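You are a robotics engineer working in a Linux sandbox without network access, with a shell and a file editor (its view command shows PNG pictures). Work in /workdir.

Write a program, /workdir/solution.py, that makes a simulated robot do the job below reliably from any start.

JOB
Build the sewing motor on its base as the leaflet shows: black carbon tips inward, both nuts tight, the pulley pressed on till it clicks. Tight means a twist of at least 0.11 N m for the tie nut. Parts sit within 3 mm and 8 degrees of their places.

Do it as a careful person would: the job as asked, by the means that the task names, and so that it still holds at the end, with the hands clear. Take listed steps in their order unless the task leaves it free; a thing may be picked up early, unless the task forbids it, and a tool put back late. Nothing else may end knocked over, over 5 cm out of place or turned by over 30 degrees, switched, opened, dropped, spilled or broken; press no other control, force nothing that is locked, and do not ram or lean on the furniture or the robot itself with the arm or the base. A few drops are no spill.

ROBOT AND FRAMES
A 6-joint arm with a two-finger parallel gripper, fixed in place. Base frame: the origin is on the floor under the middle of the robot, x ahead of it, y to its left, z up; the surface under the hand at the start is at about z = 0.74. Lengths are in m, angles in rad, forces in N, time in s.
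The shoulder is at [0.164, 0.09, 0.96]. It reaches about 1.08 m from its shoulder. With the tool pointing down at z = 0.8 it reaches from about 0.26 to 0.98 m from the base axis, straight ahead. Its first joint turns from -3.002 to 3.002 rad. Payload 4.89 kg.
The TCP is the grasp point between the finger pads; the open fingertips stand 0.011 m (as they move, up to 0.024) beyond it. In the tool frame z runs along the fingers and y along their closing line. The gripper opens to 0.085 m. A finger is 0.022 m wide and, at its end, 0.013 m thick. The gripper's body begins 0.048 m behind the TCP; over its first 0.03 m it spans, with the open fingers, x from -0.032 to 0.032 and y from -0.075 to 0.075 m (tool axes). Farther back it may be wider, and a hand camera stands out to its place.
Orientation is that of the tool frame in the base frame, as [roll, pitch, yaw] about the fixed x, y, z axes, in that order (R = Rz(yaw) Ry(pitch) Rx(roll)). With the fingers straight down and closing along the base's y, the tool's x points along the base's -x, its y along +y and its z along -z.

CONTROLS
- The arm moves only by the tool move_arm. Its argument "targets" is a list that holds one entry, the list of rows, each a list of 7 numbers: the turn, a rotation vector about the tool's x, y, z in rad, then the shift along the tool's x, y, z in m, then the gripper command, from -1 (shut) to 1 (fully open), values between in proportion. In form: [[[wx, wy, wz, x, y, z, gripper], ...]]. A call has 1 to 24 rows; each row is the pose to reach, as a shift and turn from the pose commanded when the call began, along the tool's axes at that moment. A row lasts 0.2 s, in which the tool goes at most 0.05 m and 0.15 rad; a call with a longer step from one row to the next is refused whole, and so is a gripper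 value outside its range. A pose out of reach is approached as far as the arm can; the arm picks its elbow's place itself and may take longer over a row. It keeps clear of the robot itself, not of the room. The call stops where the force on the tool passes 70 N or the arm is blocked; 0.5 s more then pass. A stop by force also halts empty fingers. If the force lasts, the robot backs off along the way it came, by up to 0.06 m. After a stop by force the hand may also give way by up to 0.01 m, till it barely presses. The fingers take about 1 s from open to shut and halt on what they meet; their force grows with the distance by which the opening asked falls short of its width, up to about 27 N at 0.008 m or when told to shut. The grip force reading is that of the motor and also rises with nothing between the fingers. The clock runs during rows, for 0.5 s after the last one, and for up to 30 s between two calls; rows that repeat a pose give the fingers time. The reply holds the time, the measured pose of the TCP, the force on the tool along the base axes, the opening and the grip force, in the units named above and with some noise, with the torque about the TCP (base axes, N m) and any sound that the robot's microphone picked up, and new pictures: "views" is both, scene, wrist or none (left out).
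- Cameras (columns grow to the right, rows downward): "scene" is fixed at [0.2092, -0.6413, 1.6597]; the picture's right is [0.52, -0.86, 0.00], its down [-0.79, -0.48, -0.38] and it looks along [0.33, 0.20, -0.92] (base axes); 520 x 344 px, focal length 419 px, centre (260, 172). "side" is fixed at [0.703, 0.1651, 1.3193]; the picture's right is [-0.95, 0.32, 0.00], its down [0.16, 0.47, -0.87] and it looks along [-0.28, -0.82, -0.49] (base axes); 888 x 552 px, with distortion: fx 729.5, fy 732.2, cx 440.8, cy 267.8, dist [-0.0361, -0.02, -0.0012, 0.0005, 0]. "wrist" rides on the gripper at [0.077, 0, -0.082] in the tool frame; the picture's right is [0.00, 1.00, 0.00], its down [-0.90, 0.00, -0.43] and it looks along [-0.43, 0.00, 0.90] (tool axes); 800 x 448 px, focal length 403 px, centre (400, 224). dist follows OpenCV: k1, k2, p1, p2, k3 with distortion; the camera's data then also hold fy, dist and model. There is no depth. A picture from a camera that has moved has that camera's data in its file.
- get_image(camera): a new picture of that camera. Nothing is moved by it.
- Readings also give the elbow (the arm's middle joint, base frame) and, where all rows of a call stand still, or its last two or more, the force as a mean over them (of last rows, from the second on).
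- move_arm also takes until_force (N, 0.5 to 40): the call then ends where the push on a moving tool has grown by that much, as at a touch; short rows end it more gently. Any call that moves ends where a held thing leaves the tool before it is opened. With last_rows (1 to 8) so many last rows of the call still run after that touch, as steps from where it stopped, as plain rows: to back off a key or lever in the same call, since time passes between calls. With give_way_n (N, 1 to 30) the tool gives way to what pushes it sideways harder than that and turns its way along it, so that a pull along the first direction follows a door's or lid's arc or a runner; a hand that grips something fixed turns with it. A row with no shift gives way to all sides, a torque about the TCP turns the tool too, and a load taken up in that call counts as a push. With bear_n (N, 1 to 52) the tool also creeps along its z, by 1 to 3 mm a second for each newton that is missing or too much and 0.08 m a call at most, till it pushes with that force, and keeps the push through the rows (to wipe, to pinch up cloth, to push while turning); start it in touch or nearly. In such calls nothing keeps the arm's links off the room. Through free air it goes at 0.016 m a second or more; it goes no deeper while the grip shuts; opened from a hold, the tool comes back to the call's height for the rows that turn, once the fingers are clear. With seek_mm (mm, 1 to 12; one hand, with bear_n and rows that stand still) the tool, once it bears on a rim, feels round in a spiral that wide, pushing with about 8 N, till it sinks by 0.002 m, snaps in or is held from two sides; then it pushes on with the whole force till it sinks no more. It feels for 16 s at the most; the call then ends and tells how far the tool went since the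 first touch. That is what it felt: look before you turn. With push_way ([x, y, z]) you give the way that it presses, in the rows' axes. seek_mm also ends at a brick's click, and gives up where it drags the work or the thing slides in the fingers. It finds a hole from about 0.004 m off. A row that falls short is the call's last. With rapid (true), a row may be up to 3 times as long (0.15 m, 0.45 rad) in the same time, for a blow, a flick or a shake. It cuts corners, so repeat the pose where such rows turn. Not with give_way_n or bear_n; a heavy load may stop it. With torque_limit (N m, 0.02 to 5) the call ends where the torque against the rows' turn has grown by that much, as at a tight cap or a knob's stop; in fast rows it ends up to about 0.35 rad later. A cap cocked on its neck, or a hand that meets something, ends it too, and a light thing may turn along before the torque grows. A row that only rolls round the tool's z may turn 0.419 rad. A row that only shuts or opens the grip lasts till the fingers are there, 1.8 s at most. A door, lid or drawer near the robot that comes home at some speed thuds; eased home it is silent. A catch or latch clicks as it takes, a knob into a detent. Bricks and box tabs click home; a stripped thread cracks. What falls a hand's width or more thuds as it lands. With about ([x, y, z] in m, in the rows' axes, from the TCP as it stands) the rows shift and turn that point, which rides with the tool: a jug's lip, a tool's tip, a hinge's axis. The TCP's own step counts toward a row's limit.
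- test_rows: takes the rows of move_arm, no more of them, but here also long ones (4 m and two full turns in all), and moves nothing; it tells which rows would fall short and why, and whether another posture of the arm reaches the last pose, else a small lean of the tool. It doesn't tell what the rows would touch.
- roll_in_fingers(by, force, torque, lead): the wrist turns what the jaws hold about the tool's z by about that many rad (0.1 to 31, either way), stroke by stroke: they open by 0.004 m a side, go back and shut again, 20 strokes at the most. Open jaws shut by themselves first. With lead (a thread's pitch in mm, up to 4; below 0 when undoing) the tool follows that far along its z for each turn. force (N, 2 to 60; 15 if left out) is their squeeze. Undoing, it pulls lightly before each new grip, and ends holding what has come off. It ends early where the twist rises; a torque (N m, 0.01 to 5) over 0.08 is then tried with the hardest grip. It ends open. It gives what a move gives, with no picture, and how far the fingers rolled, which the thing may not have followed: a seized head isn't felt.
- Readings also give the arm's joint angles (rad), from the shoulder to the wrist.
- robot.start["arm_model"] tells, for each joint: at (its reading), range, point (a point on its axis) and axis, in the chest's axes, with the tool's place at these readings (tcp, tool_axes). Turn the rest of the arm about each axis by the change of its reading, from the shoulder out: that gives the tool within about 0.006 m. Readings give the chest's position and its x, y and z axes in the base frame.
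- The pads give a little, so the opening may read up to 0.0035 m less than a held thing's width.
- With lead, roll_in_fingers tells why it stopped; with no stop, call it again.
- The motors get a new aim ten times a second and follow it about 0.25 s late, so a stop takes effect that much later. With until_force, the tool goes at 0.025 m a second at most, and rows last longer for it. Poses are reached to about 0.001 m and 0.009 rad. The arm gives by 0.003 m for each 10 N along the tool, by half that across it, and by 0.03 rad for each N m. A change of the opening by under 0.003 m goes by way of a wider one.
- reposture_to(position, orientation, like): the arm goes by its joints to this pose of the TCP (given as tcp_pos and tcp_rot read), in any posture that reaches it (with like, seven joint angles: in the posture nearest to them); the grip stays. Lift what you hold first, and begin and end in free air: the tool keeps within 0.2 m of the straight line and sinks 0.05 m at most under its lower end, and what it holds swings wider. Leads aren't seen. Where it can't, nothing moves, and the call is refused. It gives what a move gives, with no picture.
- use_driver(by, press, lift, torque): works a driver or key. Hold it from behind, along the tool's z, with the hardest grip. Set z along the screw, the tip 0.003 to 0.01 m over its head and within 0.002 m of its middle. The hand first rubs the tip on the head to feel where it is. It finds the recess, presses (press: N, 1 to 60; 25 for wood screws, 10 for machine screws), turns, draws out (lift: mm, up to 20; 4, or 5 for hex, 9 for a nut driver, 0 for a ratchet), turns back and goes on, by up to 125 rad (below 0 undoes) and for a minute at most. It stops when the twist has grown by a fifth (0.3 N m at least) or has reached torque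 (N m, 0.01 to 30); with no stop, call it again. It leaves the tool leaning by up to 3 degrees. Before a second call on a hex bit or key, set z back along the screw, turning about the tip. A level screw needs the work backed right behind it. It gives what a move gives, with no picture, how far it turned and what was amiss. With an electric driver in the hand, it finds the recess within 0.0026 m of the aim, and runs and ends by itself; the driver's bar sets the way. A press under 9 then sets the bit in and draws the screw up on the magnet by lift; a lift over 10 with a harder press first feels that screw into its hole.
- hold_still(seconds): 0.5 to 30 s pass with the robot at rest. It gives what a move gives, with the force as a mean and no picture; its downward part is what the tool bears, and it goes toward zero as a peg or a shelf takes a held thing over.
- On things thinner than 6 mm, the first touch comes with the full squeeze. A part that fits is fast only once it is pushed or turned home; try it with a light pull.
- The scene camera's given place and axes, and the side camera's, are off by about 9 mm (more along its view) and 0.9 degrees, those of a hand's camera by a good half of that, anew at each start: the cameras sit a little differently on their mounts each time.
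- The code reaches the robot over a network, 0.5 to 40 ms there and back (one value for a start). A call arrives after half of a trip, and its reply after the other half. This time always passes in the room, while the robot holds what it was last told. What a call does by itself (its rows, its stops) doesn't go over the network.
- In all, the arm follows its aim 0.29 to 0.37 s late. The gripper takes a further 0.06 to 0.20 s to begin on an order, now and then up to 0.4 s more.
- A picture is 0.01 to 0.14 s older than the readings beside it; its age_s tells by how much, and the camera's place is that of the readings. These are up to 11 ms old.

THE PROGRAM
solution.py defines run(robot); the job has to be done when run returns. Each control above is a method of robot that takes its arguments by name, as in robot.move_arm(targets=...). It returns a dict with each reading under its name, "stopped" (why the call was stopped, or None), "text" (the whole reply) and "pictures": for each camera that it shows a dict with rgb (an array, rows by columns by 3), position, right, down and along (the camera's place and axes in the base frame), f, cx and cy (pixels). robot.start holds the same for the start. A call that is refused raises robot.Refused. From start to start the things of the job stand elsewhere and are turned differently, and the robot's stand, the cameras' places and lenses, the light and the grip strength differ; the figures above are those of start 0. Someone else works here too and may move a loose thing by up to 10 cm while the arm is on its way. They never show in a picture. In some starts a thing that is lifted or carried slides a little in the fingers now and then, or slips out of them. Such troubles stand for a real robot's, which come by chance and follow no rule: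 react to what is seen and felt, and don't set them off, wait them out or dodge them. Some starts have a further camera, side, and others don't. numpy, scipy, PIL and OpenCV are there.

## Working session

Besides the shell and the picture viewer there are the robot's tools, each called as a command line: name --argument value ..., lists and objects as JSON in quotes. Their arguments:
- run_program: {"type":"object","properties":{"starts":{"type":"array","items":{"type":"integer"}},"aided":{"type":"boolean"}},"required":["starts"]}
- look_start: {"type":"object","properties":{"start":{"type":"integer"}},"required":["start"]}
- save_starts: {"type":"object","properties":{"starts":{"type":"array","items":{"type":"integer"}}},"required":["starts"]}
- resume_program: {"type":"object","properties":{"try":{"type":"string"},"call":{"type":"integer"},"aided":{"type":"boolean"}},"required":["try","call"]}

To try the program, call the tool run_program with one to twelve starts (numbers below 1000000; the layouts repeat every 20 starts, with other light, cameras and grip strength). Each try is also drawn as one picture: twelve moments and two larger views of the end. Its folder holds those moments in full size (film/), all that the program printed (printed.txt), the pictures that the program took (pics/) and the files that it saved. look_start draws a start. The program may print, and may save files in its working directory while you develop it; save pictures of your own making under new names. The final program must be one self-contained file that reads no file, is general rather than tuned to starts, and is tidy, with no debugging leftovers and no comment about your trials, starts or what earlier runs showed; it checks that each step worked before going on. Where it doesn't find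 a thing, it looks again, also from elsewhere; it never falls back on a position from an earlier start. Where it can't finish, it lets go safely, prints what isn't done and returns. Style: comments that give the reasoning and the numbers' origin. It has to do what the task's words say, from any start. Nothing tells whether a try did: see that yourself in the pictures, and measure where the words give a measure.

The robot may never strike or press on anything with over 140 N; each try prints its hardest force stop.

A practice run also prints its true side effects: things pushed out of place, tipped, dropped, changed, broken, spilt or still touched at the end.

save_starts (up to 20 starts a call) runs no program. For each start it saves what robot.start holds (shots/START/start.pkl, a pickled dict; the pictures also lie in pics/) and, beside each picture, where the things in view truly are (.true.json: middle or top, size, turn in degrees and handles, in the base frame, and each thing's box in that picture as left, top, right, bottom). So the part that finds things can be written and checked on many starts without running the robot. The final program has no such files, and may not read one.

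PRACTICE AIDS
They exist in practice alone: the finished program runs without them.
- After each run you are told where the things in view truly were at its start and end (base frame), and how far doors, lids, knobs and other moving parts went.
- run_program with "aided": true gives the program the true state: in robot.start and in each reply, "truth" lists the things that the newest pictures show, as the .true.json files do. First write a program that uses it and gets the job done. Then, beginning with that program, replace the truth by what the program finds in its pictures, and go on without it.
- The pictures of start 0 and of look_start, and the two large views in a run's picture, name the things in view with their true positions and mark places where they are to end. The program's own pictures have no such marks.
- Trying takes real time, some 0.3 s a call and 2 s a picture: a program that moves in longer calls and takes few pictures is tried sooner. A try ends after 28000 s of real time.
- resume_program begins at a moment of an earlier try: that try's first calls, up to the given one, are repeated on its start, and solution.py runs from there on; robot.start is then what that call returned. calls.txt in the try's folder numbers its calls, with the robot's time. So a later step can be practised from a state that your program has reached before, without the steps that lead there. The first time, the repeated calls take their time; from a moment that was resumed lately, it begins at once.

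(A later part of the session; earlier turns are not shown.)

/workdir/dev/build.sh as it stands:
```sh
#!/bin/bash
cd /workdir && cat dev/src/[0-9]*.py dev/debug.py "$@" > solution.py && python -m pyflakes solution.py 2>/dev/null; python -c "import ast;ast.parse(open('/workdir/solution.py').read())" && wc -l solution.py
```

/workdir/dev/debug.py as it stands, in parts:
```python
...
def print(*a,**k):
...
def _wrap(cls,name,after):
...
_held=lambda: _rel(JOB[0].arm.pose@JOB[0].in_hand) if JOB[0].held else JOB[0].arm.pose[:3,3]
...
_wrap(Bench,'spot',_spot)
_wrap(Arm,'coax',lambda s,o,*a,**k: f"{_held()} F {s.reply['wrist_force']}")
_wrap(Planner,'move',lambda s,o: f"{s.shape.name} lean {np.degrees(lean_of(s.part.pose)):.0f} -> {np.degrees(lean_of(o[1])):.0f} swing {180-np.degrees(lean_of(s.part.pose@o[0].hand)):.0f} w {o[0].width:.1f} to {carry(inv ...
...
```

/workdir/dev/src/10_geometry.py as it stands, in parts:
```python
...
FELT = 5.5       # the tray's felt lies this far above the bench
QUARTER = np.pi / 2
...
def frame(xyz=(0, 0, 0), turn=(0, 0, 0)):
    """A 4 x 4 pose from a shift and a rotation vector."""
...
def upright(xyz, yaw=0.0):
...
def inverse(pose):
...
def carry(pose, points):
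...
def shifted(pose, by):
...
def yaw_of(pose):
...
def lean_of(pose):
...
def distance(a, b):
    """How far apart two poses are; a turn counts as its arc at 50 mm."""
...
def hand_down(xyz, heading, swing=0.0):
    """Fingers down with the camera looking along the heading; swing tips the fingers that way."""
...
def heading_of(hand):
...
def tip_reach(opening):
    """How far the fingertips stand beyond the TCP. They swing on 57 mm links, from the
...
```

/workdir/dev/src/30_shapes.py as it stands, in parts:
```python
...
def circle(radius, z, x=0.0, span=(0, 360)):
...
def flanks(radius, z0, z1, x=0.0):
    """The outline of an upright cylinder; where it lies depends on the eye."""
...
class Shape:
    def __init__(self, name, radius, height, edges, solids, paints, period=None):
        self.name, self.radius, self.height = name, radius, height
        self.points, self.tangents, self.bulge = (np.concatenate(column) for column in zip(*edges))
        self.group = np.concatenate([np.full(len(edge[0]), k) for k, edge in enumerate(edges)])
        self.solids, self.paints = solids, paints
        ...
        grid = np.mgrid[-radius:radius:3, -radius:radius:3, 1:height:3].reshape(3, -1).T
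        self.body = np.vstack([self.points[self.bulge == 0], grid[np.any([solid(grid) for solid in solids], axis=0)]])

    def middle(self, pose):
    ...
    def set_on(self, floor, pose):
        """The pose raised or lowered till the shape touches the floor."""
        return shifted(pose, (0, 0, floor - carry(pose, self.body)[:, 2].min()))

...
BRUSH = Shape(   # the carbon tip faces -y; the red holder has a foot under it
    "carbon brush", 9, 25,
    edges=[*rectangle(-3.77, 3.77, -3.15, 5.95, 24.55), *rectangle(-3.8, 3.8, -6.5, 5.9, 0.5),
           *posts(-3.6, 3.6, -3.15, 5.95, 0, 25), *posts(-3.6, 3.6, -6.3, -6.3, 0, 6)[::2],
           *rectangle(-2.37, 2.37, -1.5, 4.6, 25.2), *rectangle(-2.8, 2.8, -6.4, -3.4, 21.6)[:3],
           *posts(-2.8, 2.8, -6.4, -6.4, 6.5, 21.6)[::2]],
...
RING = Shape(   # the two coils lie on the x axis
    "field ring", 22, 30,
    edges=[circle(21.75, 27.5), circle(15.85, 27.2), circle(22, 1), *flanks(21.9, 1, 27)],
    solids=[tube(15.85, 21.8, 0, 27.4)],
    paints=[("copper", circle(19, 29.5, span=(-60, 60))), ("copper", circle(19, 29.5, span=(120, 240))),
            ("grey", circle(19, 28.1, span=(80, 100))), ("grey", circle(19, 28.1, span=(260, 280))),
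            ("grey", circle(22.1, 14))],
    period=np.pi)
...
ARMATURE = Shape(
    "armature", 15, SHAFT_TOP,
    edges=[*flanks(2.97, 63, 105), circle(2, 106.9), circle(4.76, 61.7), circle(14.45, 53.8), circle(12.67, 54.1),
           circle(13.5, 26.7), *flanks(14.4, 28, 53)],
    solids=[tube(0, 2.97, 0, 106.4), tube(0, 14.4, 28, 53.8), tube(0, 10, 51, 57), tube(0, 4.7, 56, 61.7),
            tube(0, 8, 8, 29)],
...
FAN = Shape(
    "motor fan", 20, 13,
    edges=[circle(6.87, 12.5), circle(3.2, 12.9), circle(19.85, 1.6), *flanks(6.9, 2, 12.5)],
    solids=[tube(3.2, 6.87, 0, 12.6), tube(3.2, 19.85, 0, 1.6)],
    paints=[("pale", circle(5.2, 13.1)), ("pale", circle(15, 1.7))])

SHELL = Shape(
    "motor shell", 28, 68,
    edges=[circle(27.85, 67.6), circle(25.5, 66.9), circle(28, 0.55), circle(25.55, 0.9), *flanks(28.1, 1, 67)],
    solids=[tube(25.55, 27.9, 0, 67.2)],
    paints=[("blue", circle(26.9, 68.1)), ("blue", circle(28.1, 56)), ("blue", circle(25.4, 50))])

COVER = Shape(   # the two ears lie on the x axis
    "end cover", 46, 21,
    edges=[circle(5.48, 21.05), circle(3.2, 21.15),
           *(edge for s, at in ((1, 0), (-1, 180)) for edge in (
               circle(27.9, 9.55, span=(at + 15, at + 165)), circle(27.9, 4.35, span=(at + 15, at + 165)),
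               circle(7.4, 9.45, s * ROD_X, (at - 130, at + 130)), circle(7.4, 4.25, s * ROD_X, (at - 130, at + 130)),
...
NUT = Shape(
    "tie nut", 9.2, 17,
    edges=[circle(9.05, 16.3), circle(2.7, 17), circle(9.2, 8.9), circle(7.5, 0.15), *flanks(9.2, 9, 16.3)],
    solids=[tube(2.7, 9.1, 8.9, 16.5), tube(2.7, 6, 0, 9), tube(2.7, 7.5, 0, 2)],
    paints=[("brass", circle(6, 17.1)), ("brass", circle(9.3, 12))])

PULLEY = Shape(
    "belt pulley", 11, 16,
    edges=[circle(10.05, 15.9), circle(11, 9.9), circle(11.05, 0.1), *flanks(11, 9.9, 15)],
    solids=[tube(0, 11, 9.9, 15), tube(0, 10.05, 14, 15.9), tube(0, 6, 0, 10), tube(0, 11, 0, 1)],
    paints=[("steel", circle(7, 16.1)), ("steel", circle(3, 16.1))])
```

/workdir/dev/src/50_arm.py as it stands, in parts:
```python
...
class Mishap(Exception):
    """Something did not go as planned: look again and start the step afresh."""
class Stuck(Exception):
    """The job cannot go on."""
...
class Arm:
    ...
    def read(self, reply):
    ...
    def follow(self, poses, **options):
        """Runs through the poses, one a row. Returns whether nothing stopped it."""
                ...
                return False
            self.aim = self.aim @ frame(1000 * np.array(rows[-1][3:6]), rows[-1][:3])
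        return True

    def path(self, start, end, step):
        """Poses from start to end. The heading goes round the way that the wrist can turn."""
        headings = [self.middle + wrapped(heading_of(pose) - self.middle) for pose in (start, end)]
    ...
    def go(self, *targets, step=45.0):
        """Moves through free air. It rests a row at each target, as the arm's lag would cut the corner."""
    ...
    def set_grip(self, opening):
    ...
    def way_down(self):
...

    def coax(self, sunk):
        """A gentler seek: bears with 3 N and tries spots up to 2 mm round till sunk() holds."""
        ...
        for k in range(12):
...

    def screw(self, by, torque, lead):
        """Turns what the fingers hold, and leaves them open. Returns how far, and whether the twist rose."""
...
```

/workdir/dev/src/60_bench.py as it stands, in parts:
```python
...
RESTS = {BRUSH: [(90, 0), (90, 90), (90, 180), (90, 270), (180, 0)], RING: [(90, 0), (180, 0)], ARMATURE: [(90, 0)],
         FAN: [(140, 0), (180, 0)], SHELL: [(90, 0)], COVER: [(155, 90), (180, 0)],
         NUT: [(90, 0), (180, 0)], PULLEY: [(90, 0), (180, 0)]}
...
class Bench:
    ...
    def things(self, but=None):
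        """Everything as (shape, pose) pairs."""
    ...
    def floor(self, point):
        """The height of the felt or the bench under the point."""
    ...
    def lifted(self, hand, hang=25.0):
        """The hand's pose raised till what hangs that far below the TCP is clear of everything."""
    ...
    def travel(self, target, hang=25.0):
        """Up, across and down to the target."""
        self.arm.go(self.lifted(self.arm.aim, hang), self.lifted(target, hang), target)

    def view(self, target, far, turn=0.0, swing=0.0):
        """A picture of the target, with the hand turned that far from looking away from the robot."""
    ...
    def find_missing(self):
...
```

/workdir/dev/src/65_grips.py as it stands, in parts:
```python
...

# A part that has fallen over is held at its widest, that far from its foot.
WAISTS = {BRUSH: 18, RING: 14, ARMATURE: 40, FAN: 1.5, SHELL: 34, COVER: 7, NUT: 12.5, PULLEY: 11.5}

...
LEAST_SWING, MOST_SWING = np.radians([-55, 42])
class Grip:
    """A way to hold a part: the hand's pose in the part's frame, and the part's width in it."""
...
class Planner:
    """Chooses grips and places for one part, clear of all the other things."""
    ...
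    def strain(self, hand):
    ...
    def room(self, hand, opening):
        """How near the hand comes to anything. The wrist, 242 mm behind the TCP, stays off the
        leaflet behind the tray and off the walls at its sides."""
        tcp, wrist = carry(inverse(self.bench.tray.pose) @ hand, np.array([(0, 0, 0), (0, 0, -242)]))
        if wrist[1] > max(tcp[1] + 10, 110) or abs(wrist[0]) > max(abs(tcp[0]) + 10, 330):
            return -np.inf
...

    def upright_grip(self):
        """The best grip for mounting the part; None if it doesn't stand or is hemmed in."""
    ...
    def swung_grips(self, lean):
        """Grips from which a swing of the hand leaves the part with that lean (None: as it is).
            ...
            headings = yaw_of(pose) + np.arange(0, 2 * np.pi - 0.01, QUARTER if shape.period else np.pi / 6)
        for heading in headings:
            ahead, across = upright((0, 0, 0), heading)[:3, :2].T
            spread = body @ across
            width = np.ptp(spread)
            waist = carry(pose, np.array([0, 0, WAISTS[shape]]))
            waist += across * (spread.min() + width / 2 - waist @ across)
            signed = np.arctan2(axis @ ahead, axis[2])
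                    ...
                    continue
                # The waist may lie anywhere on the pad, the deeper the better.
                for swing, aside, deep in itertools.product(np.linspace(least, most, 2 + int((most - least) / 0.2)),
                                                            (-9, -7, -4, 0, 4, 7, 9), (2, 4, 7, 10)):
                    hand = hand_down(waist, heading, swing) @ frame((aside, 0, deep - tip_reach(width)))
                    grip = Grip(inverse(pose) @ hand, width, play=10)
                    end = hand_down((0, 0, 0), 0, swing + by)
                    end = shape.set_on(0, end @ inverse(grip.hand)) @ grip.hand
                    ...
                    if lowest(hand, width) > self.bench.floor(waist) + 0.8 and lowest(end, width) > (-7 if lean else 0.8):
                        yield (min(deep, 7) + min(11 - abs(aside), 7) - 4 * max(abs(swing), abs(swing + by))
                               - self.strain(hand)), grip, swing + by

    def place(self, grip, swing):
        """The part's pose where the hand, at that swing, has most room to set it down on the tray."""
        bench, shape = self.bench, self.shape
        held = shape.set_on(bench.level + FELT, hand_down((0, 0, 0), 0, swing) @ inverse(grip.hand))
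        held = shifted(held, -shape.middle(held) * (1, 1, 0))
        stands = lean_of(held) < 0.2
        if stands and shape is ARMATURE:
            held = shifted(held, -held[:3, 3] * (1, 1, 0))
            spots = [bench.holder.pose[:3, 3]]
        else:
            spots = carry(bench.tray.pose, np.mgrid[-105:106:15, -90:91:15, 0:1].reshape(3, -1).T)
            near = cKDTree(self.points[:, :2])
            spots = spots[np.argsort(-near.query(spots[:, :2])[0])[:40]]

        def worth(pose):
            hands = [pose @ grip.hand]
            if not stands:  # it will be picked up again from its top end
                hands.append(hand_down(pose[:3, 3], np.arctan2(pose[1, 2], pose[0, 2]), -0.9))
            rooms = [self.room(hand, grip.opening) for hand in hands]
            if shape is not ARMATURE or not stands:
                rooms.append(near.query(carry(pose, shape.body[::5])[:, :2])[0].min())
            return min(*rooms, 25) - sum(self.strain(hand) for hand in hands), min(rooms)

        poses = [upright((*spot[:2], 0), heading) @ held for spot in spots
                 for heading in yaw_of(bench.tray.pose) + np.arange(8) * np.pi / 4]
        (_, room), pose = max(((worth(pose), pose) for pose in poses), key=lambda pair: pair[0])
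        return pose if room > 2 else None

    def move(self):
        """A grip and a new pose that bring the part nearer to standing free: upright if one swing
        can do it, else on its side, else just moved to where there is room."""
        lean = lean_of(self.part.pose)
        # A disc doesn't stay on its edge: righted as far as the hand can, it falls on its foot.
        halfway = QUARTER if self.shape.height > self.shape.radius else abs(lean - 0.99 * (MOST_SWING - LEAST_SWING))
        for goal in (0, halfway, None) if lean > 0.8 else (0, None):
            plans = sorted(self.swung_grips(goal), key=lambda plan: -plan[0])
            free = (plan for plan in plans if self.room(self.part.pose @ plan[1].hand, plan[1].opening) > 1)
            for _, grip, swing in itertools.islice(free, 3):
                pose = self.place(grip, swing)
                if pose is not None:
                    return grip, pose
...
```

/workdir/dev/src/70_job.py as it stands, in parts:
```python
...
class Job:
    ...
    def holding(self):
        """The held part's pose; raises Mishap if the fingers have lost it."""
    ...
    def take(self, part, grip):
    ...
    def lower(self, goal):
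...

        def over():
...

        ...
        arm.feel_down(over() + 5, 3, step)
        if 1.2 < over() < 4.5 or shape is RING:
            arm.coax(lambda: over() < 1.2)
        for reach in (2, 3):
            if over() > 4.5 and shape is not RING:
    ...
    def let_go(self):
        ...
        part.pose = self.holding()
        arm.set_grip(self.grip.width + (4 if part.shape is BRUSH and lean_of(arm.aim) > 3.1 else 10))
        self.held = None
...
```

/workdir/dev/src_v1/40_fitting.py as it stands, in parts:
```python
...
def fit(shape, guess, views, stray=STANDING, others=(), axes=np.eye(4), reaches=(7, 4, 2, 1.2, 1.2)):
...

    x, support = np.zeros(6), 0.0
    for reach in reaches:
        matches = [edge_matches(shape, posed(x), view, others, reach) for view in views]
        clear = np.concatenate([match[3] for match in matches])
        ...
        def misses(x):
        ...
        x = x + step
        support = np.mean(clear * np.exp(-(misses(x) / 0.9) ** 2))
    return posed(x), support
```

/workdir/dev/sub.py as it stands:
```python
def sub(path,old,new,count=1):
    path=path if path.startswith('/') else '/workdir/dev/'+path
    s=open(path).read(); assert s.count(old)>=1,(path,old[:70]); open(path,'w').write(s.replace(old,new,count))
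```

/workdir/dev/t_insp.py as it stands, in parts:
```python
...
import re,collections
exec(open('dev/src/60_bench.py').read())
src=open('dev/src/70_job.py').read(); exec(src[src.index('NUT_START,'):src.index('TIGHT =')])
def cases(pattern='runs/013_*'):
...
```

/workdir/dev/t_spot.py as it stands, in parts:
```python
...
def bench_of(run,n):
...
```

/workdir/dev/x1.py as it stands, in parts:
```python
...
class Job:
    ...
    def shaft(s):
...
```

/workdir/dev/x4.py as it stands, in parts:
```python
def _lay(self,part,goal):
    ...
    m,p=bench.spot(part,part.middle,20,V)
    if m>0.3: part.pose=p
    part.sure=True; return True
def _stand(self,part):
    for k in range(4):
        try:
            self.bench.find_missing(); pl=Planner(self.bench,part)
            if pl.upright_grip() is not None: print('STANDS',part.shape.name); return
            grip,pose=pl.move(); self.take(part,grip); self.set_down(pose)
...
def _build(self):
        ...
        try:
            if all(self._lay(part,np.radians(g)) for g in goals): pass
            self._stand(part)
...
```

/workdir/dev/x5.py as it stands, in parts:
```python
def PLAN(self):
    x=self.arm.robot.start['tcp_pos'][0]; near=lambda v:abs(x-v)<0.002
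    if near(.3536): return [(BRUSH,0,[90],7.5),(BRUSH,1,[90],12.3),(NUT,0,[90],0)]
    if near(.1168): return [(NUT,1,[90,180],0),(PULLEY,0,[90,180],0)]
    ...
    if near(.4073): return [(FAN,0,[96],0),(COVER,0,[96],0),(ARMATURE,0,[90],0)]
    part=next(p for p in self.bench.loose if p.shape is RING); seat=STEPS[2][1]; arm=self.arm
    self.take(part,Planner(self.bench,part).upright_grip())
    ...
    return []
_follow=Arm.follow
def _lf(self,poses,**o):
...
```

View /workdir/v/a.png

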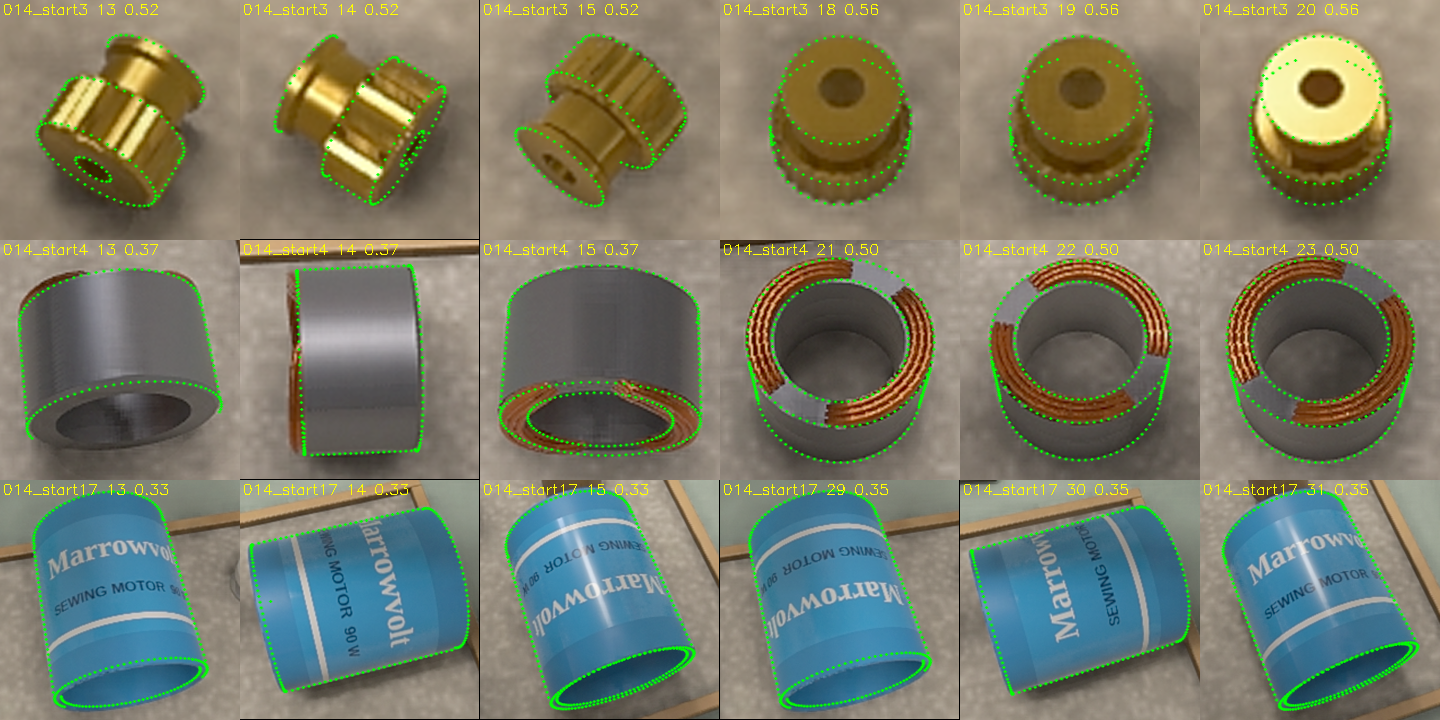

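```bash
cd /workdir && python - <<'EOF'
exec(open('/workdir/dev/sub.py').read())
p='src/30_shapes.py'
sub(p,'''        return shifted(pose, (0, 0, floor - carry(pose, self.body)[:, 2].min()))''','''        return shifted(pose, (0, 0, floor - carry(pose, np.vstack([self.body, (0, 0, 0), (0, 0, self.height)]))[:, 2].min()))''')
sub(p,'''circle(22, 1), *flanks(21.9, 1, 27)],''','''circle(22, 1), circle(15.85, 0.1), *flanks(21.9, 1, 27)],''')
sub(p,'''            ("grey", circle(22.1, 14))],''','''            ("grey", circle(22.1, 14)), ("grey", circle(18.5, -0.1))],''')
sub(p,'''("blue", circle(25.4, 50))])''','''("blue", circle(25.4, 50)),
            ("blue", circle(28.1, 6)), ("pale", circle(28.1, 16.3))])''')
sub(p,'''SHELL = Shape(
''','''SHELL = Shape(   # only the label's pale stripe tells its foot from its top
''')
sub(p,'''circle(7.5, 0.15), *flanks(9.2, 9, 16.3)],''','''circle(7.5, 0.15), circle(2.7, 0),
           *flanks(9.2, 9, 16.3), *flanks(6, 2, 9)],''')
sub(p,'''("brass", circle(9.3, 12))])''','''("brass", circle(9.3, 12)), ("brass", circle(5, -0.1))])''')
sub(p,'''circle(11.05, 0.1), *flanks''','''circle(11.05, 0.1), circle(3, 0), *flanks''')
sub(p,'''("steel", circle(3, 16.1))])''','''("steel", circle(3, 16.1)), ("steel", circle(7, -0.1))])''')

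p='src/40_fitting.py'
sub(p,'''    x, support = np.zeros(6), 0.0
    for reach in reaches:
''','''    # From close by, the half mm that the shapes and the camera's place are off makes more pixels.
    zoom = max(1, 240 / np.mean([np.linalg.norm(view.eye - shape.middle(guess)) for view in views]))
    x, support = np.zeros(6), 0.0
    for reach in np.maximum(reaches, 1.2 * zoom):
''')
sub(p,'(misses(x) / 0.9) ** 2','(misses(x) / (0.9 * zoom)) ** 2')

p='src/50_arm.py'
sub(p,'''            self.aim = self.aim @ frame(1000 * np.array(rows[-1][3:6]), rows[-1][:3])
''','''            self.aim = self.aim @ frame(1000 * np.array(rows[-1][3:6]), rows[-1][:3])
            if "bear_n" not in options and distance(self.aim, self.pose) > 10:
                self.aim = self.pose
                raise Mishap("the arm fell short of its aim")
''')
s=open('dev/'+p).read(); a=s.index('    def coax'); b=s.index('    def screw')
s=s[:a]+'''    def nudge(self, foot):
        """Bears with 4 N and takes a small step away from the side on which the held thing rests
        on a rim, and with any push from the side (the arm gives 0.15 mm a newton)."""
        force = np.array(self.reply["wrist_force"])
        moment = self.reply["moment"] - np.cross((foot - self.pose[:3, 3]) / 1000, force)
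        away = np.array([moment[1], -moment[0], 0])
        target = shifted(self.aim, 0.6 * away / (np.linalg.norm(away) + 0.01) + 0.1 * force * (1, 1, 0))
        self.follow([target] * 5, bear_n=4, push_way=self.way_down())
        self.aim[2, 3] = self.pose[2, 3] - 1

'''+s[b:]
open('dev/'+p,'w').write(s)
sub('src/70_job.py','''        if 1.2 < over() < 4.5 or shape is RING:
            arm.coax(lambda: over() < 1.2)
''','''        for _ in range(12):
            if shape in (RING, SHELL) and 1.2 < over() < 7:
                arm.nudge(self.holding()[:3, 3])
''')
sub('src/60_bench.py','''        """Up, across and down to the target."""
        self.arm.go(self.lifted(self.arm.aim, hang), self.lifted(target, hang), target)
''','''        """Up, across and down to the target. A hand that is swung far turns upright on the way:
        swung, its wrist would sweep wide and out of reach."""
        ends = [self.lifted(pose, hang) for pose in (self.arm.aim, target)]
        across = [pose if lean_of(pose) > 2.8 else hand_down(pose[:3, 3], heading_of(pose)) for pose in ends]
        self.arm.go(ends[0], *across[:2 * (distance(*ends) > 15)], ends[1], target)
''')
p='src/65_grips.py'
sub(p,'''leaflet behind the tray and off the walls at its sides."""
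        tcp, wrist = carry(inverse(self.bench.tray.pose) @ hand, np.array([(0, 0, 0), (0, 0, -242)]))
''','''leaflet behind the tray and off the walls at its sides, and within the 860 mm that the arm
        reaches from its first joint at any swing."""
        tcp, wrist = carry(hand, np.array([(0, 0, 0), (0, 0, -242)]))
        if np.hypot(wrist[0] - 60, wrist[1]) > (890 if lean_of(hand) > 3 else 860):
            return -np.inf
        tcp, wrist = carry(inverse(self.bench.tray.pose), np.array([tcp, wrist]))
''')
s=open('dev/'+p).read(); a=s.index('    def place')
s=s[:a]+'''    def place(self, grip, swing):
        """The part's pose where the hand, at that swing, has most room to set it down on the tray."""
        bench, shape = self.bench, self.shape
        held = shape.set_on(bench.level + FELT, hand_down((0, 0, 0), 0, swing) @ inverse(grip.hand))
        stands = lean_of(held) < 0.2
        held = shifted(held, -(held[:3, 3] if stands else shape.middle(held)) * (1, 1, 0))
        near = cKDTree(self.points[:, :2])
        spots = carry(bench.tray.pose, np.mgrid[-112:113:16, -96:97:16, 0:1].reshape(3, -1).T)
        spots = spots[near.query(spots[:, :2])[0] > 15]
        in_holder = stands and shape is ARMATURE
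        best, most = None, -np.inf
        for spot, turn in itertools.product([bench.holder.pose[:3, 3]] if in_holder else spots, np.arange(12) * np.pi / 6):
            pose = upright((*spot[:2], 0), yaw_of(bench.tray.pose) + turn) @ held
            hand = pose @ grip.hand
            free = 25 if in_holder else near.query(carry(pose, shape.body[::9])[:, :2])[0].min()
            worth = min(free, 25) - self.strain(hand)
            if free < 4 or worth + 40 < most:
                continue
            room = self.room(hand, grip.opening)
            if room > 2:
                worth += min(room, 20)
                if not stands:  # it will be picked up again from its top end
                    hand = hand_down(shape.middle(pose), np.arctan2(pose[1, 2], pose[0, 2]), -0.87) @ frame((0, 0, -28))
                    worth += 5 * np.clip(self.room(hand, grip.opening), -20, 4) - self.strain(hand)
                if worth > most:
                    best, most = pose, worth
        return best

    def move(self):
        """A grip and a new pose that bring the part nearer to standing free: upright if one swing
        can do it, else on its side, else just moved to where there is room."""
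        lean = lean_of(self.part.pose)
        # A disc doesn't stay on its edge: righted as far as the hand can, it falls on its foot.
        halfway = QUARTER if self.shape.height > self.shape.radius else abs(lean - 0.99 * (MOST_SWING - LEAST_SWING))
        for goal in (0, halfway, None) if lean > 0.8 else (0, None):
            tried = set()
            for _, grip, swing in sorted(self.swung_grips(goal), key=lambda plan: -plan[0]):
                if round(2 * swing) not in tried and self.room(self.part.pose @ grip.hand, grip.opening) > 1:
                    tried.add(round(2 * swing))
                    pose = self.place(grip, swing)
                    if pose is not None:
                        return grip, pose
        raise Stuck(f"the {self.shape.name} lies where the fingers cannot get at it")


'''
open('dev/'+p,'w').write(s)
sub('debug.py',"_wrap(Arm,'coax',lambda s,o,*a,**k: f\"{_held()} F {s.reply['wrist_force']}\")","_wrap(Arm,'nudge',lambda s,o,*a,**k: f\"{_held()[:22]} F {s.reply['wrist_force']} M {s.reply['moment']}\")")
EOF
cat > dev/t_plan.py <<'EOF'
__name__='x'
exec(open('dev/t_spot.py').read())
import collections
rng=np.random.default_rng(int(sys.argv[1])); N=int(sys.argv[2]); order=[BRUSH,RING,ARMATURE,FAN,SHELL,COVER,NUT,PULLEY]
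for shape in order:
  if len(sys.argv)>3 and shape.name.split()[-1] not in sys.argv[3:]: continue
  for lean,roll in RESTS[shape]:
    res=[]; t=time.time()
    for i in range(N):
        b=bench_of(rng.choice(['runs/014_start3','runs/014_start4','runs/014_start17']),11)
        b.loose=[p for p in b.loose if order.index(p.shape)>=order.index(shape)]
        part=rng.choice([p for p in b.loose if p.shape is shape]); o=part.pose[:3,3].copy(); pts=np.vstack([carry(p,s.body) for s,p in b.things(but=part)]); tree=cKDTree(pts)
        for _ in range(200):
            rest=upright((0,0,0),rng.uniform(0,7))@frame(turn=(0,np.radians(lean),0))@upright((0,0,0),np.radians(roll))
            mid=o+np.r_[rng.normal(0,45 if shape is ARMATURE else 22,2),0]; pose=shape.set_on(b.floor(mid),shifted(rest,mid-shape.middle(rest)))
            if tree.query(carry(pose,shape.body))[0].min()>1.8: break
        part.pose=pose; k=0; start=carry(inverse(b.tray.pose),mid)[:2].round()
        try:
            while k<5 and Planner(b,part).upright_grip() is None:
                g,part.pose=Planner(b,part).move(); k+=1
                if shape.height<shape.radius and lean_of(part.pose)<1.45: part.pose=upright((*part.middle[:2],b.level+FELT))
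        except Stuck: k=f'X{k}{start}'
        res.append(k)
    print(shape.name,lean,roll,*res,f'{(time.time()-t)/N:.1f}s',flush=True)
EOF
(python dev/t_plan.py 0 10 brush ring armature > /tmp/a.txt 2>&1 &) ; python dev/t_plan.py 0 8 fan shell cover nut pulley > /tmp/b.txt 2>&1; sleep 45; cat /tmp/a.txt /tmp/b.txt
```

```text
carbon brush 90 0 2 2 1 1 2 1 1 1 X0[-110.  -99.] 1 0.9s
carbon brush 90 90 1 1 1 1 2 2 1 2 2 2 1.1s
carbon brush 90 180 1 2 1 1 X0[-113.  -94.] X0[ -74. -102.] 1 1 X0[-33. -31.] 2 0.8s
carbon brush 90 270 1 2 2 2 1 1 X0[-120.  -76.] 2 1 1 1.1s
carbon brush 180 0 2 2 2 2 3 2 2 2 3 2 1.7s
field ring 90 0 2 2 2 2 2 2 2 1 2 1 1.2s
field ring 180 0 2 2 2 2 2 2 2 2 3 2 1.2s
armature 90 0 2 2 X0[32. 38.] X0[-6. 36.] X0[47. 67.] X0[10. 37.] 1 2 X0[-5. 34.] 2 0.7s
motor fan 140 0 1 2 1 1 1 1 1 1 0.7s
motor fan 180 0 2 2 2 2 2 2 2 2 1.6s
motor shell 90 0 2 1 2 2 1 2 1 1 1.0s
end cover 155 90 5 5 5 5 5 5 5 5 4.8s
end cover 180 0 2 2 2 2 2 2 2 2 1.8s
tie nut 90 0 1 1 1 2 1 1 1 1 1.3s
tie nut 180 0 2 3 2 2 2 2 2 X0[121. -90.] 2.6s
belt pulley 90 0 1 1 2 1 2 1 1 2 1.8s
belt pulley 180 0 2 2 2 2 2 2 2 2 2.4s
```

```bash
cd /workdir && python - <<'EOF'
exec(open('/workdir/dev/sub.py').read())
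sub('src/30_shapes.py','''        self.body = np.vstack([self.points[self.bulge == 0], grid[np.any([solid(grid) for solid in solids], axis=0)]])
''','''        walls = [point + bulge * circle(10, 0)[0][::4] / 10 for point, bulge in zip(self.points, self.bulge) if bulge > 0]
        self.body = np.vstack([self.points[self.bulge == 0], *walls, grid[np.any([solid(grid) for solid in solids], axis=0)]])
''')
p='src/65_grips.py'
sub(p,'''# A part that has fallen over is held at its widest, that far from its foot.
WAISTS = {BRUSH: 18, RING: 14, ARMATURE: 40, FAN: 1.5, SHELL: 34, COVER: 7, NUT: 12.5, PULLEY: 11.5}''','''# A part that has fallen over is held that far from its foot: at its widest, or the armature by its shaft.
WAISTS = {BRUSH: [18], RING: [14], ARMATURE: [40, 85], FAN: [1.5], SHELL: [34], COVER: [7], NUT: [12.5], PULLEY: [11.5]}''')
sub(p,'''        for heading in headings:
            ahead, across = upright((0, 0, 0), heading)[:3, :2].T
            spread = body @ across
            width = np.ptp(spread)
            waist = carry(pose, np.array([0, 0, WAISTS[shape]]))
''','''        for heading, height in itertools.product(headings, WAISTS[shape]):
            ahead, across = upright((0, 0, 0), heading)[:3, :2].T
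            waist = carry(pose, np.array([0, 0, height]))
            spread = body[np.abs((body - waist) @ ahead) < 16] @ across
            width = np.ptp(spread)
''')
sub(p,'''                # The waist may lie anywhere on the pad, the deeper the better.
                for swing, aside, deep in itertools.product(np.linspace(least, most, 2 + int((most - least) / 0.2)),
                                                            (-9, -7, -4, 0, 4, 7, 9), (2, 4, 7, 10)):
                    hand = hand_down(waist, heading, swing) @ frame((aside, 0, deep - tip_reach(width)))
                    grip = Grip(inverse(pose) @ hand, width, play=10)
''','''                swings = np.linspace(least, most, 2 + int((most - least) / 0.25))
                # The waist may lie anywhere on the pad, the deeper the better. Just to be lifted
                # away from the tray's rim, a part may be held above it.
                for swing, aside, deep, play in itertools.product(
                        np.append(swings, np.clip(-by / 2, least, most)), (-9, -7, -4, 0, 4, 7, 9),
                        (2, 4, 7, 10) if by else (-2, 2, 4, 7), (10, 5)):
                    hand = hand_down(waist, heading, swing) @ frame((aside, 0, deep - tip_reach(width)))
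                    grip = Grip(inverse(pose) @ hand, width, play)
''')
sub(p,'''                        yield (min(deep, 7) + min(11 - abs(aside), 7) - 4 * max(abs(swing), abs(swing + by))
                               - self.strain(hand)), grip, swing + by''','''                        hold = min(deep, 7) + min(11 - abs(aside), 7) + play / 2 - abs(height - WAISTS[shape][0]) / 5
                        yield hold - 4 * max(abs(swing), abs(swing + by)) - self.strain(hand), grip, swing + by''')
sub('src/70_job.py','''        arm.set_grip(self.grip.width + (4 if part.shape is BRUSH and lean_of(arm.aim) > 3.1 else 10))''','''        arm.set_grip(min(self.grip.opening, self.grip.width + (4 if part.shape is BRUSH else 10)))''')
EOF
(python dev/t_plan.py 0 20 brush > /tmp/a.txt 2>&1 &) ; python dev/t_plan.py 0 20 armature nut > /tmp/b.txt 2>&1; sleep 60; cat /tmp/a.txt /tmp/b.txt
```

```text
carbon brush 90 0 2 1 1 1 2 1 1 1 2 1 2 2 1 2 2 2 1 2 2 2 1.4s
carbon brush 90 90 1 2 1 1 2 1 1 1 1 2 1 2 2 2 1 1 2 1 1 1 1.2s
carbon brush 90 180 1 1 1 2 2 1 1 1 2 1 1 1 1 1 1 1 1 2 1 2 1.1s
carbon brush 90 270 1 1 1 1 2 2 2 1 2 1 2 2 1 2 2 1 2 2 1 1 1.4s
carbon brush 180 0 2 2 2 2 3 3 2 2 2 2 2 3 3 2 2 2 2 2 2 2 2.2s
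armature 90 0 2 1 2 2 2 2 2 2 1 2 1 2 2 2 2 1 1 2 2 1 1.1s
tie nut 90 0 2 1 2 1 1 1 1 1 1 2 1 2 2 1 1 1 1 2 1 2 1.9s
tie nut 180 0 2 2 2 2 2 2 2 2 2 2 2 2 2 2 2 2 2 2 2 2 3.2s
```

```bash
cd /workdir && python - <<'EOF'
exec(open('/workdir/dev/sub.py').read())
sub('x4.py','''def _stand(self,part):
    for k in range(4):''','''def _drop(self,part,swing):
    self.take(part,Planner(self.bench,part).upright_grip()); arm=self.arm
    arm.go(self.bench.lifted(arm.aim,self.in_hand[2,3]-20)); h=hand_down(arm.aim[:3,3],heading_of(arm.aim),swing)
    h=shifted(h,(part.middle-part.shape.middle(h@self.in_hand))*(1,1,0)); arm.go(h); print('DROP',part.shape.name)
    arm.set_grip(self.grip.width+25); self.held=None; part.sure=False; return True
def _stand(self,part):
    for k in range(5):''')
sub('x4.py',"if all(self._lay(part,np.radians(g)) for g in goals): pass","bench.find_missing()\n            if all(self._lay(part,np.radians(g)) if g>60 else self._drop(part,np.radians(g)) for g in goals): pass")
sub('x4.py',"if m>0.3: part.pose=p","if m>0.3: part.pose=p\n    else: print('LOW MERIT')")
s=open('dev/x5.py').read(); a=s.index("    if near(.3536)"); b=s.index("    part=next")
s=s[:a]+'''    if near(.3536): return [(BRUSH,0,[30],0),(BRUSH,1,[-30],0),(BRUSH,0,[90],7.5)]
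    if near(.1168): return [(PULLEY,0,[90,180],0),(NUT,0,[35],0)]
    if near(.5557): return [(ARMATURE,0,[8],0),(ARMATURE,0,[-12],0)]
    if near(.1102): return [(SHELL,0,[90],0),(PULLEY,0,[-35],0),(RING,0,[-40],0)]
    if near(.4073): return [(BRUSH,1,[90,180],12.3),(FAN,0,[-55],0),(COVER,0,[-50],0)]
'''+s[b:s.index('_follow=')]
open('dev/x5.py','w').write(s)
EOF
dev/build.sh dev/x4.py dev/x5.py
```

```text
1596 solution.py
```

run_program --starts '[1,3,4,17,18,19]' --aided true

```text
start 1: the program ran to its end; ended at 48 s after 20 calls; force stops 0; side effects: none; picture: runs/015_start1/film.png
truly, at the start (base frame, m): motor base middle [0.625, -0.426, 0.798], turned -155.0 degrees; carbon brush middle [0.45, -0.463, 0.758], turned -134.0 degrees; carbon brush middle [0.417, -0.498, 0.758], turned -134.0 degrees; field ring middle [0.553, -0.583, 0.761], turned 46.0 degrees; armature middle [0.491, -0.648, 0.799], turned 46.0 degrees; motor fan middle [0.493, -0.525, 0.752], turned 46.0 degrees; motor shell middle [0.432, -0.709, 0.78], turned -134.0 degrees; end cover middle [0.43, -0.596, 0.756], turned 46.0 degrees; tie nut middle [0.364, -0.553, 0.754], turned 46.0 degrees; tie nut middle [0.322, -0.597, 0.754], turned 46.0 degrees; belt pulley middle [0.364, -0.658, 0.754], turned 46.0 degrees; motor parts tray middle [0.442, -0.594, 0.754], turned -134.0 degrees
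truly, at the end (base frame, m): motor base middle [0.625, -0.426, 0.798], turned -155.0 degrees; carbon brush middle [0.45, -0.463, 0.758], turned -134.0 degrees; carbon brush middle [0.417, -0.498, 0.758], turned -134.0 degrees; field ring middle [0.553, -0.583, 0.761], turned 46.0 degrees; armature middle [0.491, -0.648, 0.799], turned 46.0 degrees; motor fan middle [0.493, -0.525, 0.752], turned 46.0 degrees; motor shell middle [0.432, -0.709, 0.78], turned -134.0 degrees; end cover middle [0.43, -0.596, 0.756], turned 46.0 degrees; tie nut middle [0.364, -0.553, 0.754], turned 46.0 degrees; tie nut middle [0.322, -0.597, 0.754], turned 46.0 degrees; belt pulley middle [0.364, -0.658, 0.754], turned 46.0 degrees; motor parts tray middle [0.442, -0.594, 0.754], turned -134.0 degrees; leaflet middle [0.702, -0.729, 0.873], turned -136.0 degrees; yellow t-shirt middle [0.994, -0.359, 0.777]
CRASH
built 0

start 3: the program ran to its end; ended at 114 s after 47 calls; force stops 0; side effects: none; picture: runs/015_start3/film.png
truly, at the start (base frame, m): motor base middle [0.605, -0.425, 0.798], turned -127.0 degrees; carbon brush middle [0.446, -0.459, 0.758], turned -141.0 degrees; carbon brush middle [0.409, -0.489, 0.758], turned -141.0 degrees; field ring middle [0.532, -0.591, 0.761], turned 39.0 degrees; armature middle [0.462, -0.647, 0.799], turned 39.0 degrees; motor fan middle [0.48, -0.526, 0.752], turned 39.0 degrees; motor shell middle [0.396, -0.701, 0.78], turned -141.0 degrees; end cover middle [0.408, -0.588, 0.756], turned 39.0 degrees; tie nut middle [0.348, -0.537, 0.754], turned 39.0 degrees; tie nut middle [0.302, -0.575, 0.754], turned 39.0 degrees; belt pulley middle [0.335, -0.641, 0.754], turned 39.0 degrees; motor parts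 tray middle [0.421, -0.588, 0.754], turned -141.0 degrees
truly, at the end (base frame, m): motor base middle [0.605, -0.425, 0.798], turned -127.0 degrees; carbon brush middle [0.446, -0.459, 0.758], turned -141.0 degrees; carbon brush middle [0.409, -0.489, 0.758], turned -141.0 degrees; field ring middle [0.532, -0.591, 0.761], turned 39.0 degrees; armature middle [0.462, -0.647, 0.799], turned 39.0 degrees; motor fan middle [0.48, -0.526, 0.752], turned 39.0 degrees; motor shell middle [0.396, -0.701, 0.78], turned -141.0 degrees; end cover middle [0.408, -0.588, 0.756], turned 39.0 degrees; tie nut middle [0.348, -0.537, 0.754], turned 39.0 degrees; tie nut middle [0.302, -0.575, 0.754], turned 39.0 degrees; belt pulley middle [0.338, -0.613, 0.757], turned -51.0 degrees; motor parts tray middle [0.421, -0.588, 0.754], turned -141.0 degrees; green long-sleeved top middle [0.424, -0.923, 0.769]; leaflet middle [0.741, -0.673, 0.873], turned -144.0 degrees
CRASH
built 0

start 4: the program ran to its end; ended at 49 s after 20 calls; force stops 0; side effects: none; picture: runs/015_start4/film.png
truly, at the start (base frame, m): motor base middle [0.589, -0.428, 0.798], turned -132.0 degrees; carbon brush middle [0.438, -0.453, 0.758], turned -135.0 degrees; carbon brush middle [0.404, -0.487, 0.758], turned -135.0 degrees; field ring middle [0.538, -0.575, 0.761], turned 45.0 degrees; armature middle [0.474, -0.639, 0.799], turned 45.0 degrees; motor fan middle [0.479, -0.516, 0.752], turned 45.0 degrees; motor shell middle [0.414, -0.699, 0.78], turned -135.0 degrees; end cover middle [0.414, -0.585, 0.756], turned 45.0 degrees; tie nut middle [0.349, -0.541, 0.754], turned 45.0 degrees; tie nut middle [0.307, -0.584, 0.754], turned 45.0 degrees; belt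 pulley middle [0.348, -0.646, 0.754], turned 45.0 degrees
truly, at the end (base frame, m): motor base middle [0.589, -0.428, 0.798], turned -132.0 degrees; carbon brush middle [0.438, -0.453, 0.758], turned -135.0 degrees; carbon brush middle [0.404, -0.487, 0.758], turned -135.0 degrees; field ring middle [0.538, -0.575, 0.761], turned 45.0 degrees; armature middle [0.474, -0.639, 0.799], turned 45.0 degrees; motor fan middle [0.479, -0.516, 0.752], turned 45.0 degrees; motor shell middle [0.414, -0.699, 0.78], turned -135.0 degrees; end cover middle [0.414, -0.585, 0.756], turned 45.0 degrees; tie nut middle [0.349, -0.541, 0.754], turned 45.0 degrees; tie nut middle [0.307, -0.584, 0.754], turned 45.0 degrees; belt pulley middle [0.348, -0.646, 0.754], turned 45.0 degrees; motor parts tray middle [0.427, -0.584, 0.754], turned -135.0 degrees; leaflet middle [0.711, -0.718, 0.873], turned -134.0 degrees; yellow t-shirt middle [0.994, -0.359, 0.777]
CRASH
built 0

start 17: the program ran to its end; ended at 160 s after 68 calls; force stops 0; side effects: none; picture: runs/015_start17/film.png
truly, at the start (base frame, m): motor base middle [0.628, -0.412, 0.798], turned -105.0 degrees; carbon brush middle [0.445, -0.462, 0.758], turned -135.0 degrees; carbon brush middle [0.411, -0.495, 0.758], turned -135.0 degrees; field ring middle [0.546, -0.583, 0.761], turned 45.0 degrees; armature middle [0.482, -0.647, 0.799], turned 45.0 degrees; motor fan middle [0.486, -0.524, 0.752], turned 45.0 degrees; motor shell middle [0.422, -0.707, 0.78], turned -135.0 degrees; end cover middle [0.422, -0.594, 0.756], turned 45.0 degrees; tie nut middle [0.357, -0.55, 0.754], turned 45.0 degrees; tie nut middle [0.314, -0.592, 0.754], turned 45.0 degrees; belt pulley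 middle [0.355, -0.654, 0.754], turned 45.0 degrees
truly, at the end (base frame, m): motor base middle [0.628, -0.412, 0.798], turned -105.0 degrees; carbon brush middle [0.445, -0.462, 0.758], turned -135.0 degrees; carbon brush middle [0.411, -0.495, 0.758], turned -135.0 degrees; field ring middle [0.546, -0.583, 0.761], turned 45.0 degrees; armature middle [0.482, -0.647, 0.799], turned 45.0 degrees; motor fan middle [0.486, -0.524, 0.752], turned 45.0 degrees; motor shell middle [0.424, -0.693, 0.78], turned -67.0 degrees; end cover middle [0.422, -0.594, 0.756], turned 45.0 degrees; tie nut middle [0.357, -0.55, 0.754], turned 45.0 degrees; tie nut middle [0.314, -0.592, 0.754], turned 45.0 degrees; belt pulley middle [0.355, -0.654, 0.754], turned 45.0 degrees; motor parts tray middle [0.435, -0.592, 0.754], turned -135.0 degrees; green long-sleeved top middle [0.424, -0.923, 0.769]; leaflet middle [0.721, -0.72, 0.873], turned -148.0 degrees
CRASH
built 0

start 18: the program ran to its end; ended at 283 s after 113 calls; force stops 0; side effects: none; picture: runs/015_start18/film.png
truly, at the start (base frame, m): motor base middle [0.61, -0.434, 0.798], turned -147.0 degrees; carbon brush middle [0.458, -0.474, 0.758], turned -138.0 degrees; carbon brush middle [0.422, -0.506, 0.758], turned -138.0 degrees; field ring middle [0.551, -0.601, 0.761], turned 42.0 degrees; armature middle [0.484, -0.661, 0.799], turned 42.0 degrees; motor fan middle [0.495, -0.538, 0.752], turned 42.0 degrees; motor shell middle [0.42, -0.717, 0.78], turned -138.0 degrees; end cover middle [0.427, -0.604, 0.756], turned 42.0 degrees; tie nut middle [0.365, -0.557, 0.754], turned 42.0 degrees; tie nut middle [0.32, -0.597, 0.754], turned 42.0 degrees; belt pulley middle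 [0.357, -0.661, 0.754], turned 42.0 degrees
truly, at the end (base frame, m): motor base middle [0.61, -0.434, 0.798], turned -147.0 degrees; carbon brush middle [0.458, -0.474, 0.758], turned -138.0 degrees; carbon brush middle [0.433, -0.502, 0.758], turned -18.0 degrees; field ring middle [0.551, -0.601, 0.761], turned 42.0 degrees; armature middle [0.484, -0.661, 0.799], turned 42.0 degrees; motor fan middle [0.495, -0.539, 0.752], turned 42.0 degrees; motor shell middle [0.42, -0.717, 0.78], turned -138.0 degrees; end cover middle [0.427, -0.604, 0.756], turned 42.0 degrees; tie nut middle [0.365, -0.557, 0.754], turned 42.0 degrees; tie nut middle [0.32, -0.597, 0.754], turned 42.0 degrees; belt pulley middle [0.357, -0.661, 0.754], turned 42.0 degrees; motor parts tray middle [0.44, -0.604, 0.754], turned -138.0 degrees; leaflet middle [0.757, -0.66, 0.873], turned -133.0 degrees; green long-sleeved top middle [0.424, -0.923, 0.769]
CRASH
built 0

start 19: the program ran to its end; ended at 185 s after 107 calls; force stops 0; side effects: none; picture: runs/015_start19/film.png
truly, at the start (base frame, m): motor base middle [0.611, -0.396, 0.798], turned -132.0 degrees; carbon brush middle [0.445, -0.46, 0.758], turned -135.0 degrees; carbon brush middle [0.412, -0.494, 0.758], turned -135.0 degrees; field ring middle [0.546, -0.581, 0.761], turned 45.0 degrees; armature middle [0.482, -0.645, 0.799], turned 45.0 degrees; motor fan middle [0.486, -0.522, 0.752], turned 45.0 degrees; motor shell middle [0.422, -0.705, 0.78], turned -135.0 degrees; end cover middle [0.422, -0.592, 0.756], turned 45.0 degrees; tie nut middle [0.357, -0.548, 0.754], turned 45.0 degrees; tie nut middle [0.315, -0.59, 0.754], turned 45.0 degrees; belt pulley middle [0.356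, -0.653, 0.754], turned 45.0 degrees
truly, at the end (base frame, m): motor base middle [0.611, -0.396, 0.798], turned -132.0 degrees; carbon brush middle [0.445, -0.46, 0.758], turned -135.0 degrees; carbon brush middle [0.412, -0.494, 0.758], turned -135.0 degrees; field ring middle [0.611, -0.396, 0.804], turned 47.0 degrees; armature middle [0.482, -0.645, 0.799], turned 45.0 degrees; motor fan middle [0.486, -0.522, 0.752], turned 45.0 degrees; motor shell middle [0.422, -0.705, 0.78], turned -135.0 degrees; end cover middle [0.422, -0.592, 0.756], turned 45.0 degrees; tie nut middle [0.357, -0.548, 0.754], turned 45.0 degrees; tie nut middle [0.315, -0.59, 0.754], turned 45.0 degrees; belt pulley middle [0.356, -0.653, 0.754], turned 45.0 degrees; motor parts tray middle [0.435, -0.59, 0.754], turned -135.0 degrees; leaflet middle [0.788, -0.647, 0.873], turned -128.0 degrees; yellow t-shirt middle [0.994, -0.359, 0.777]
built 0
```

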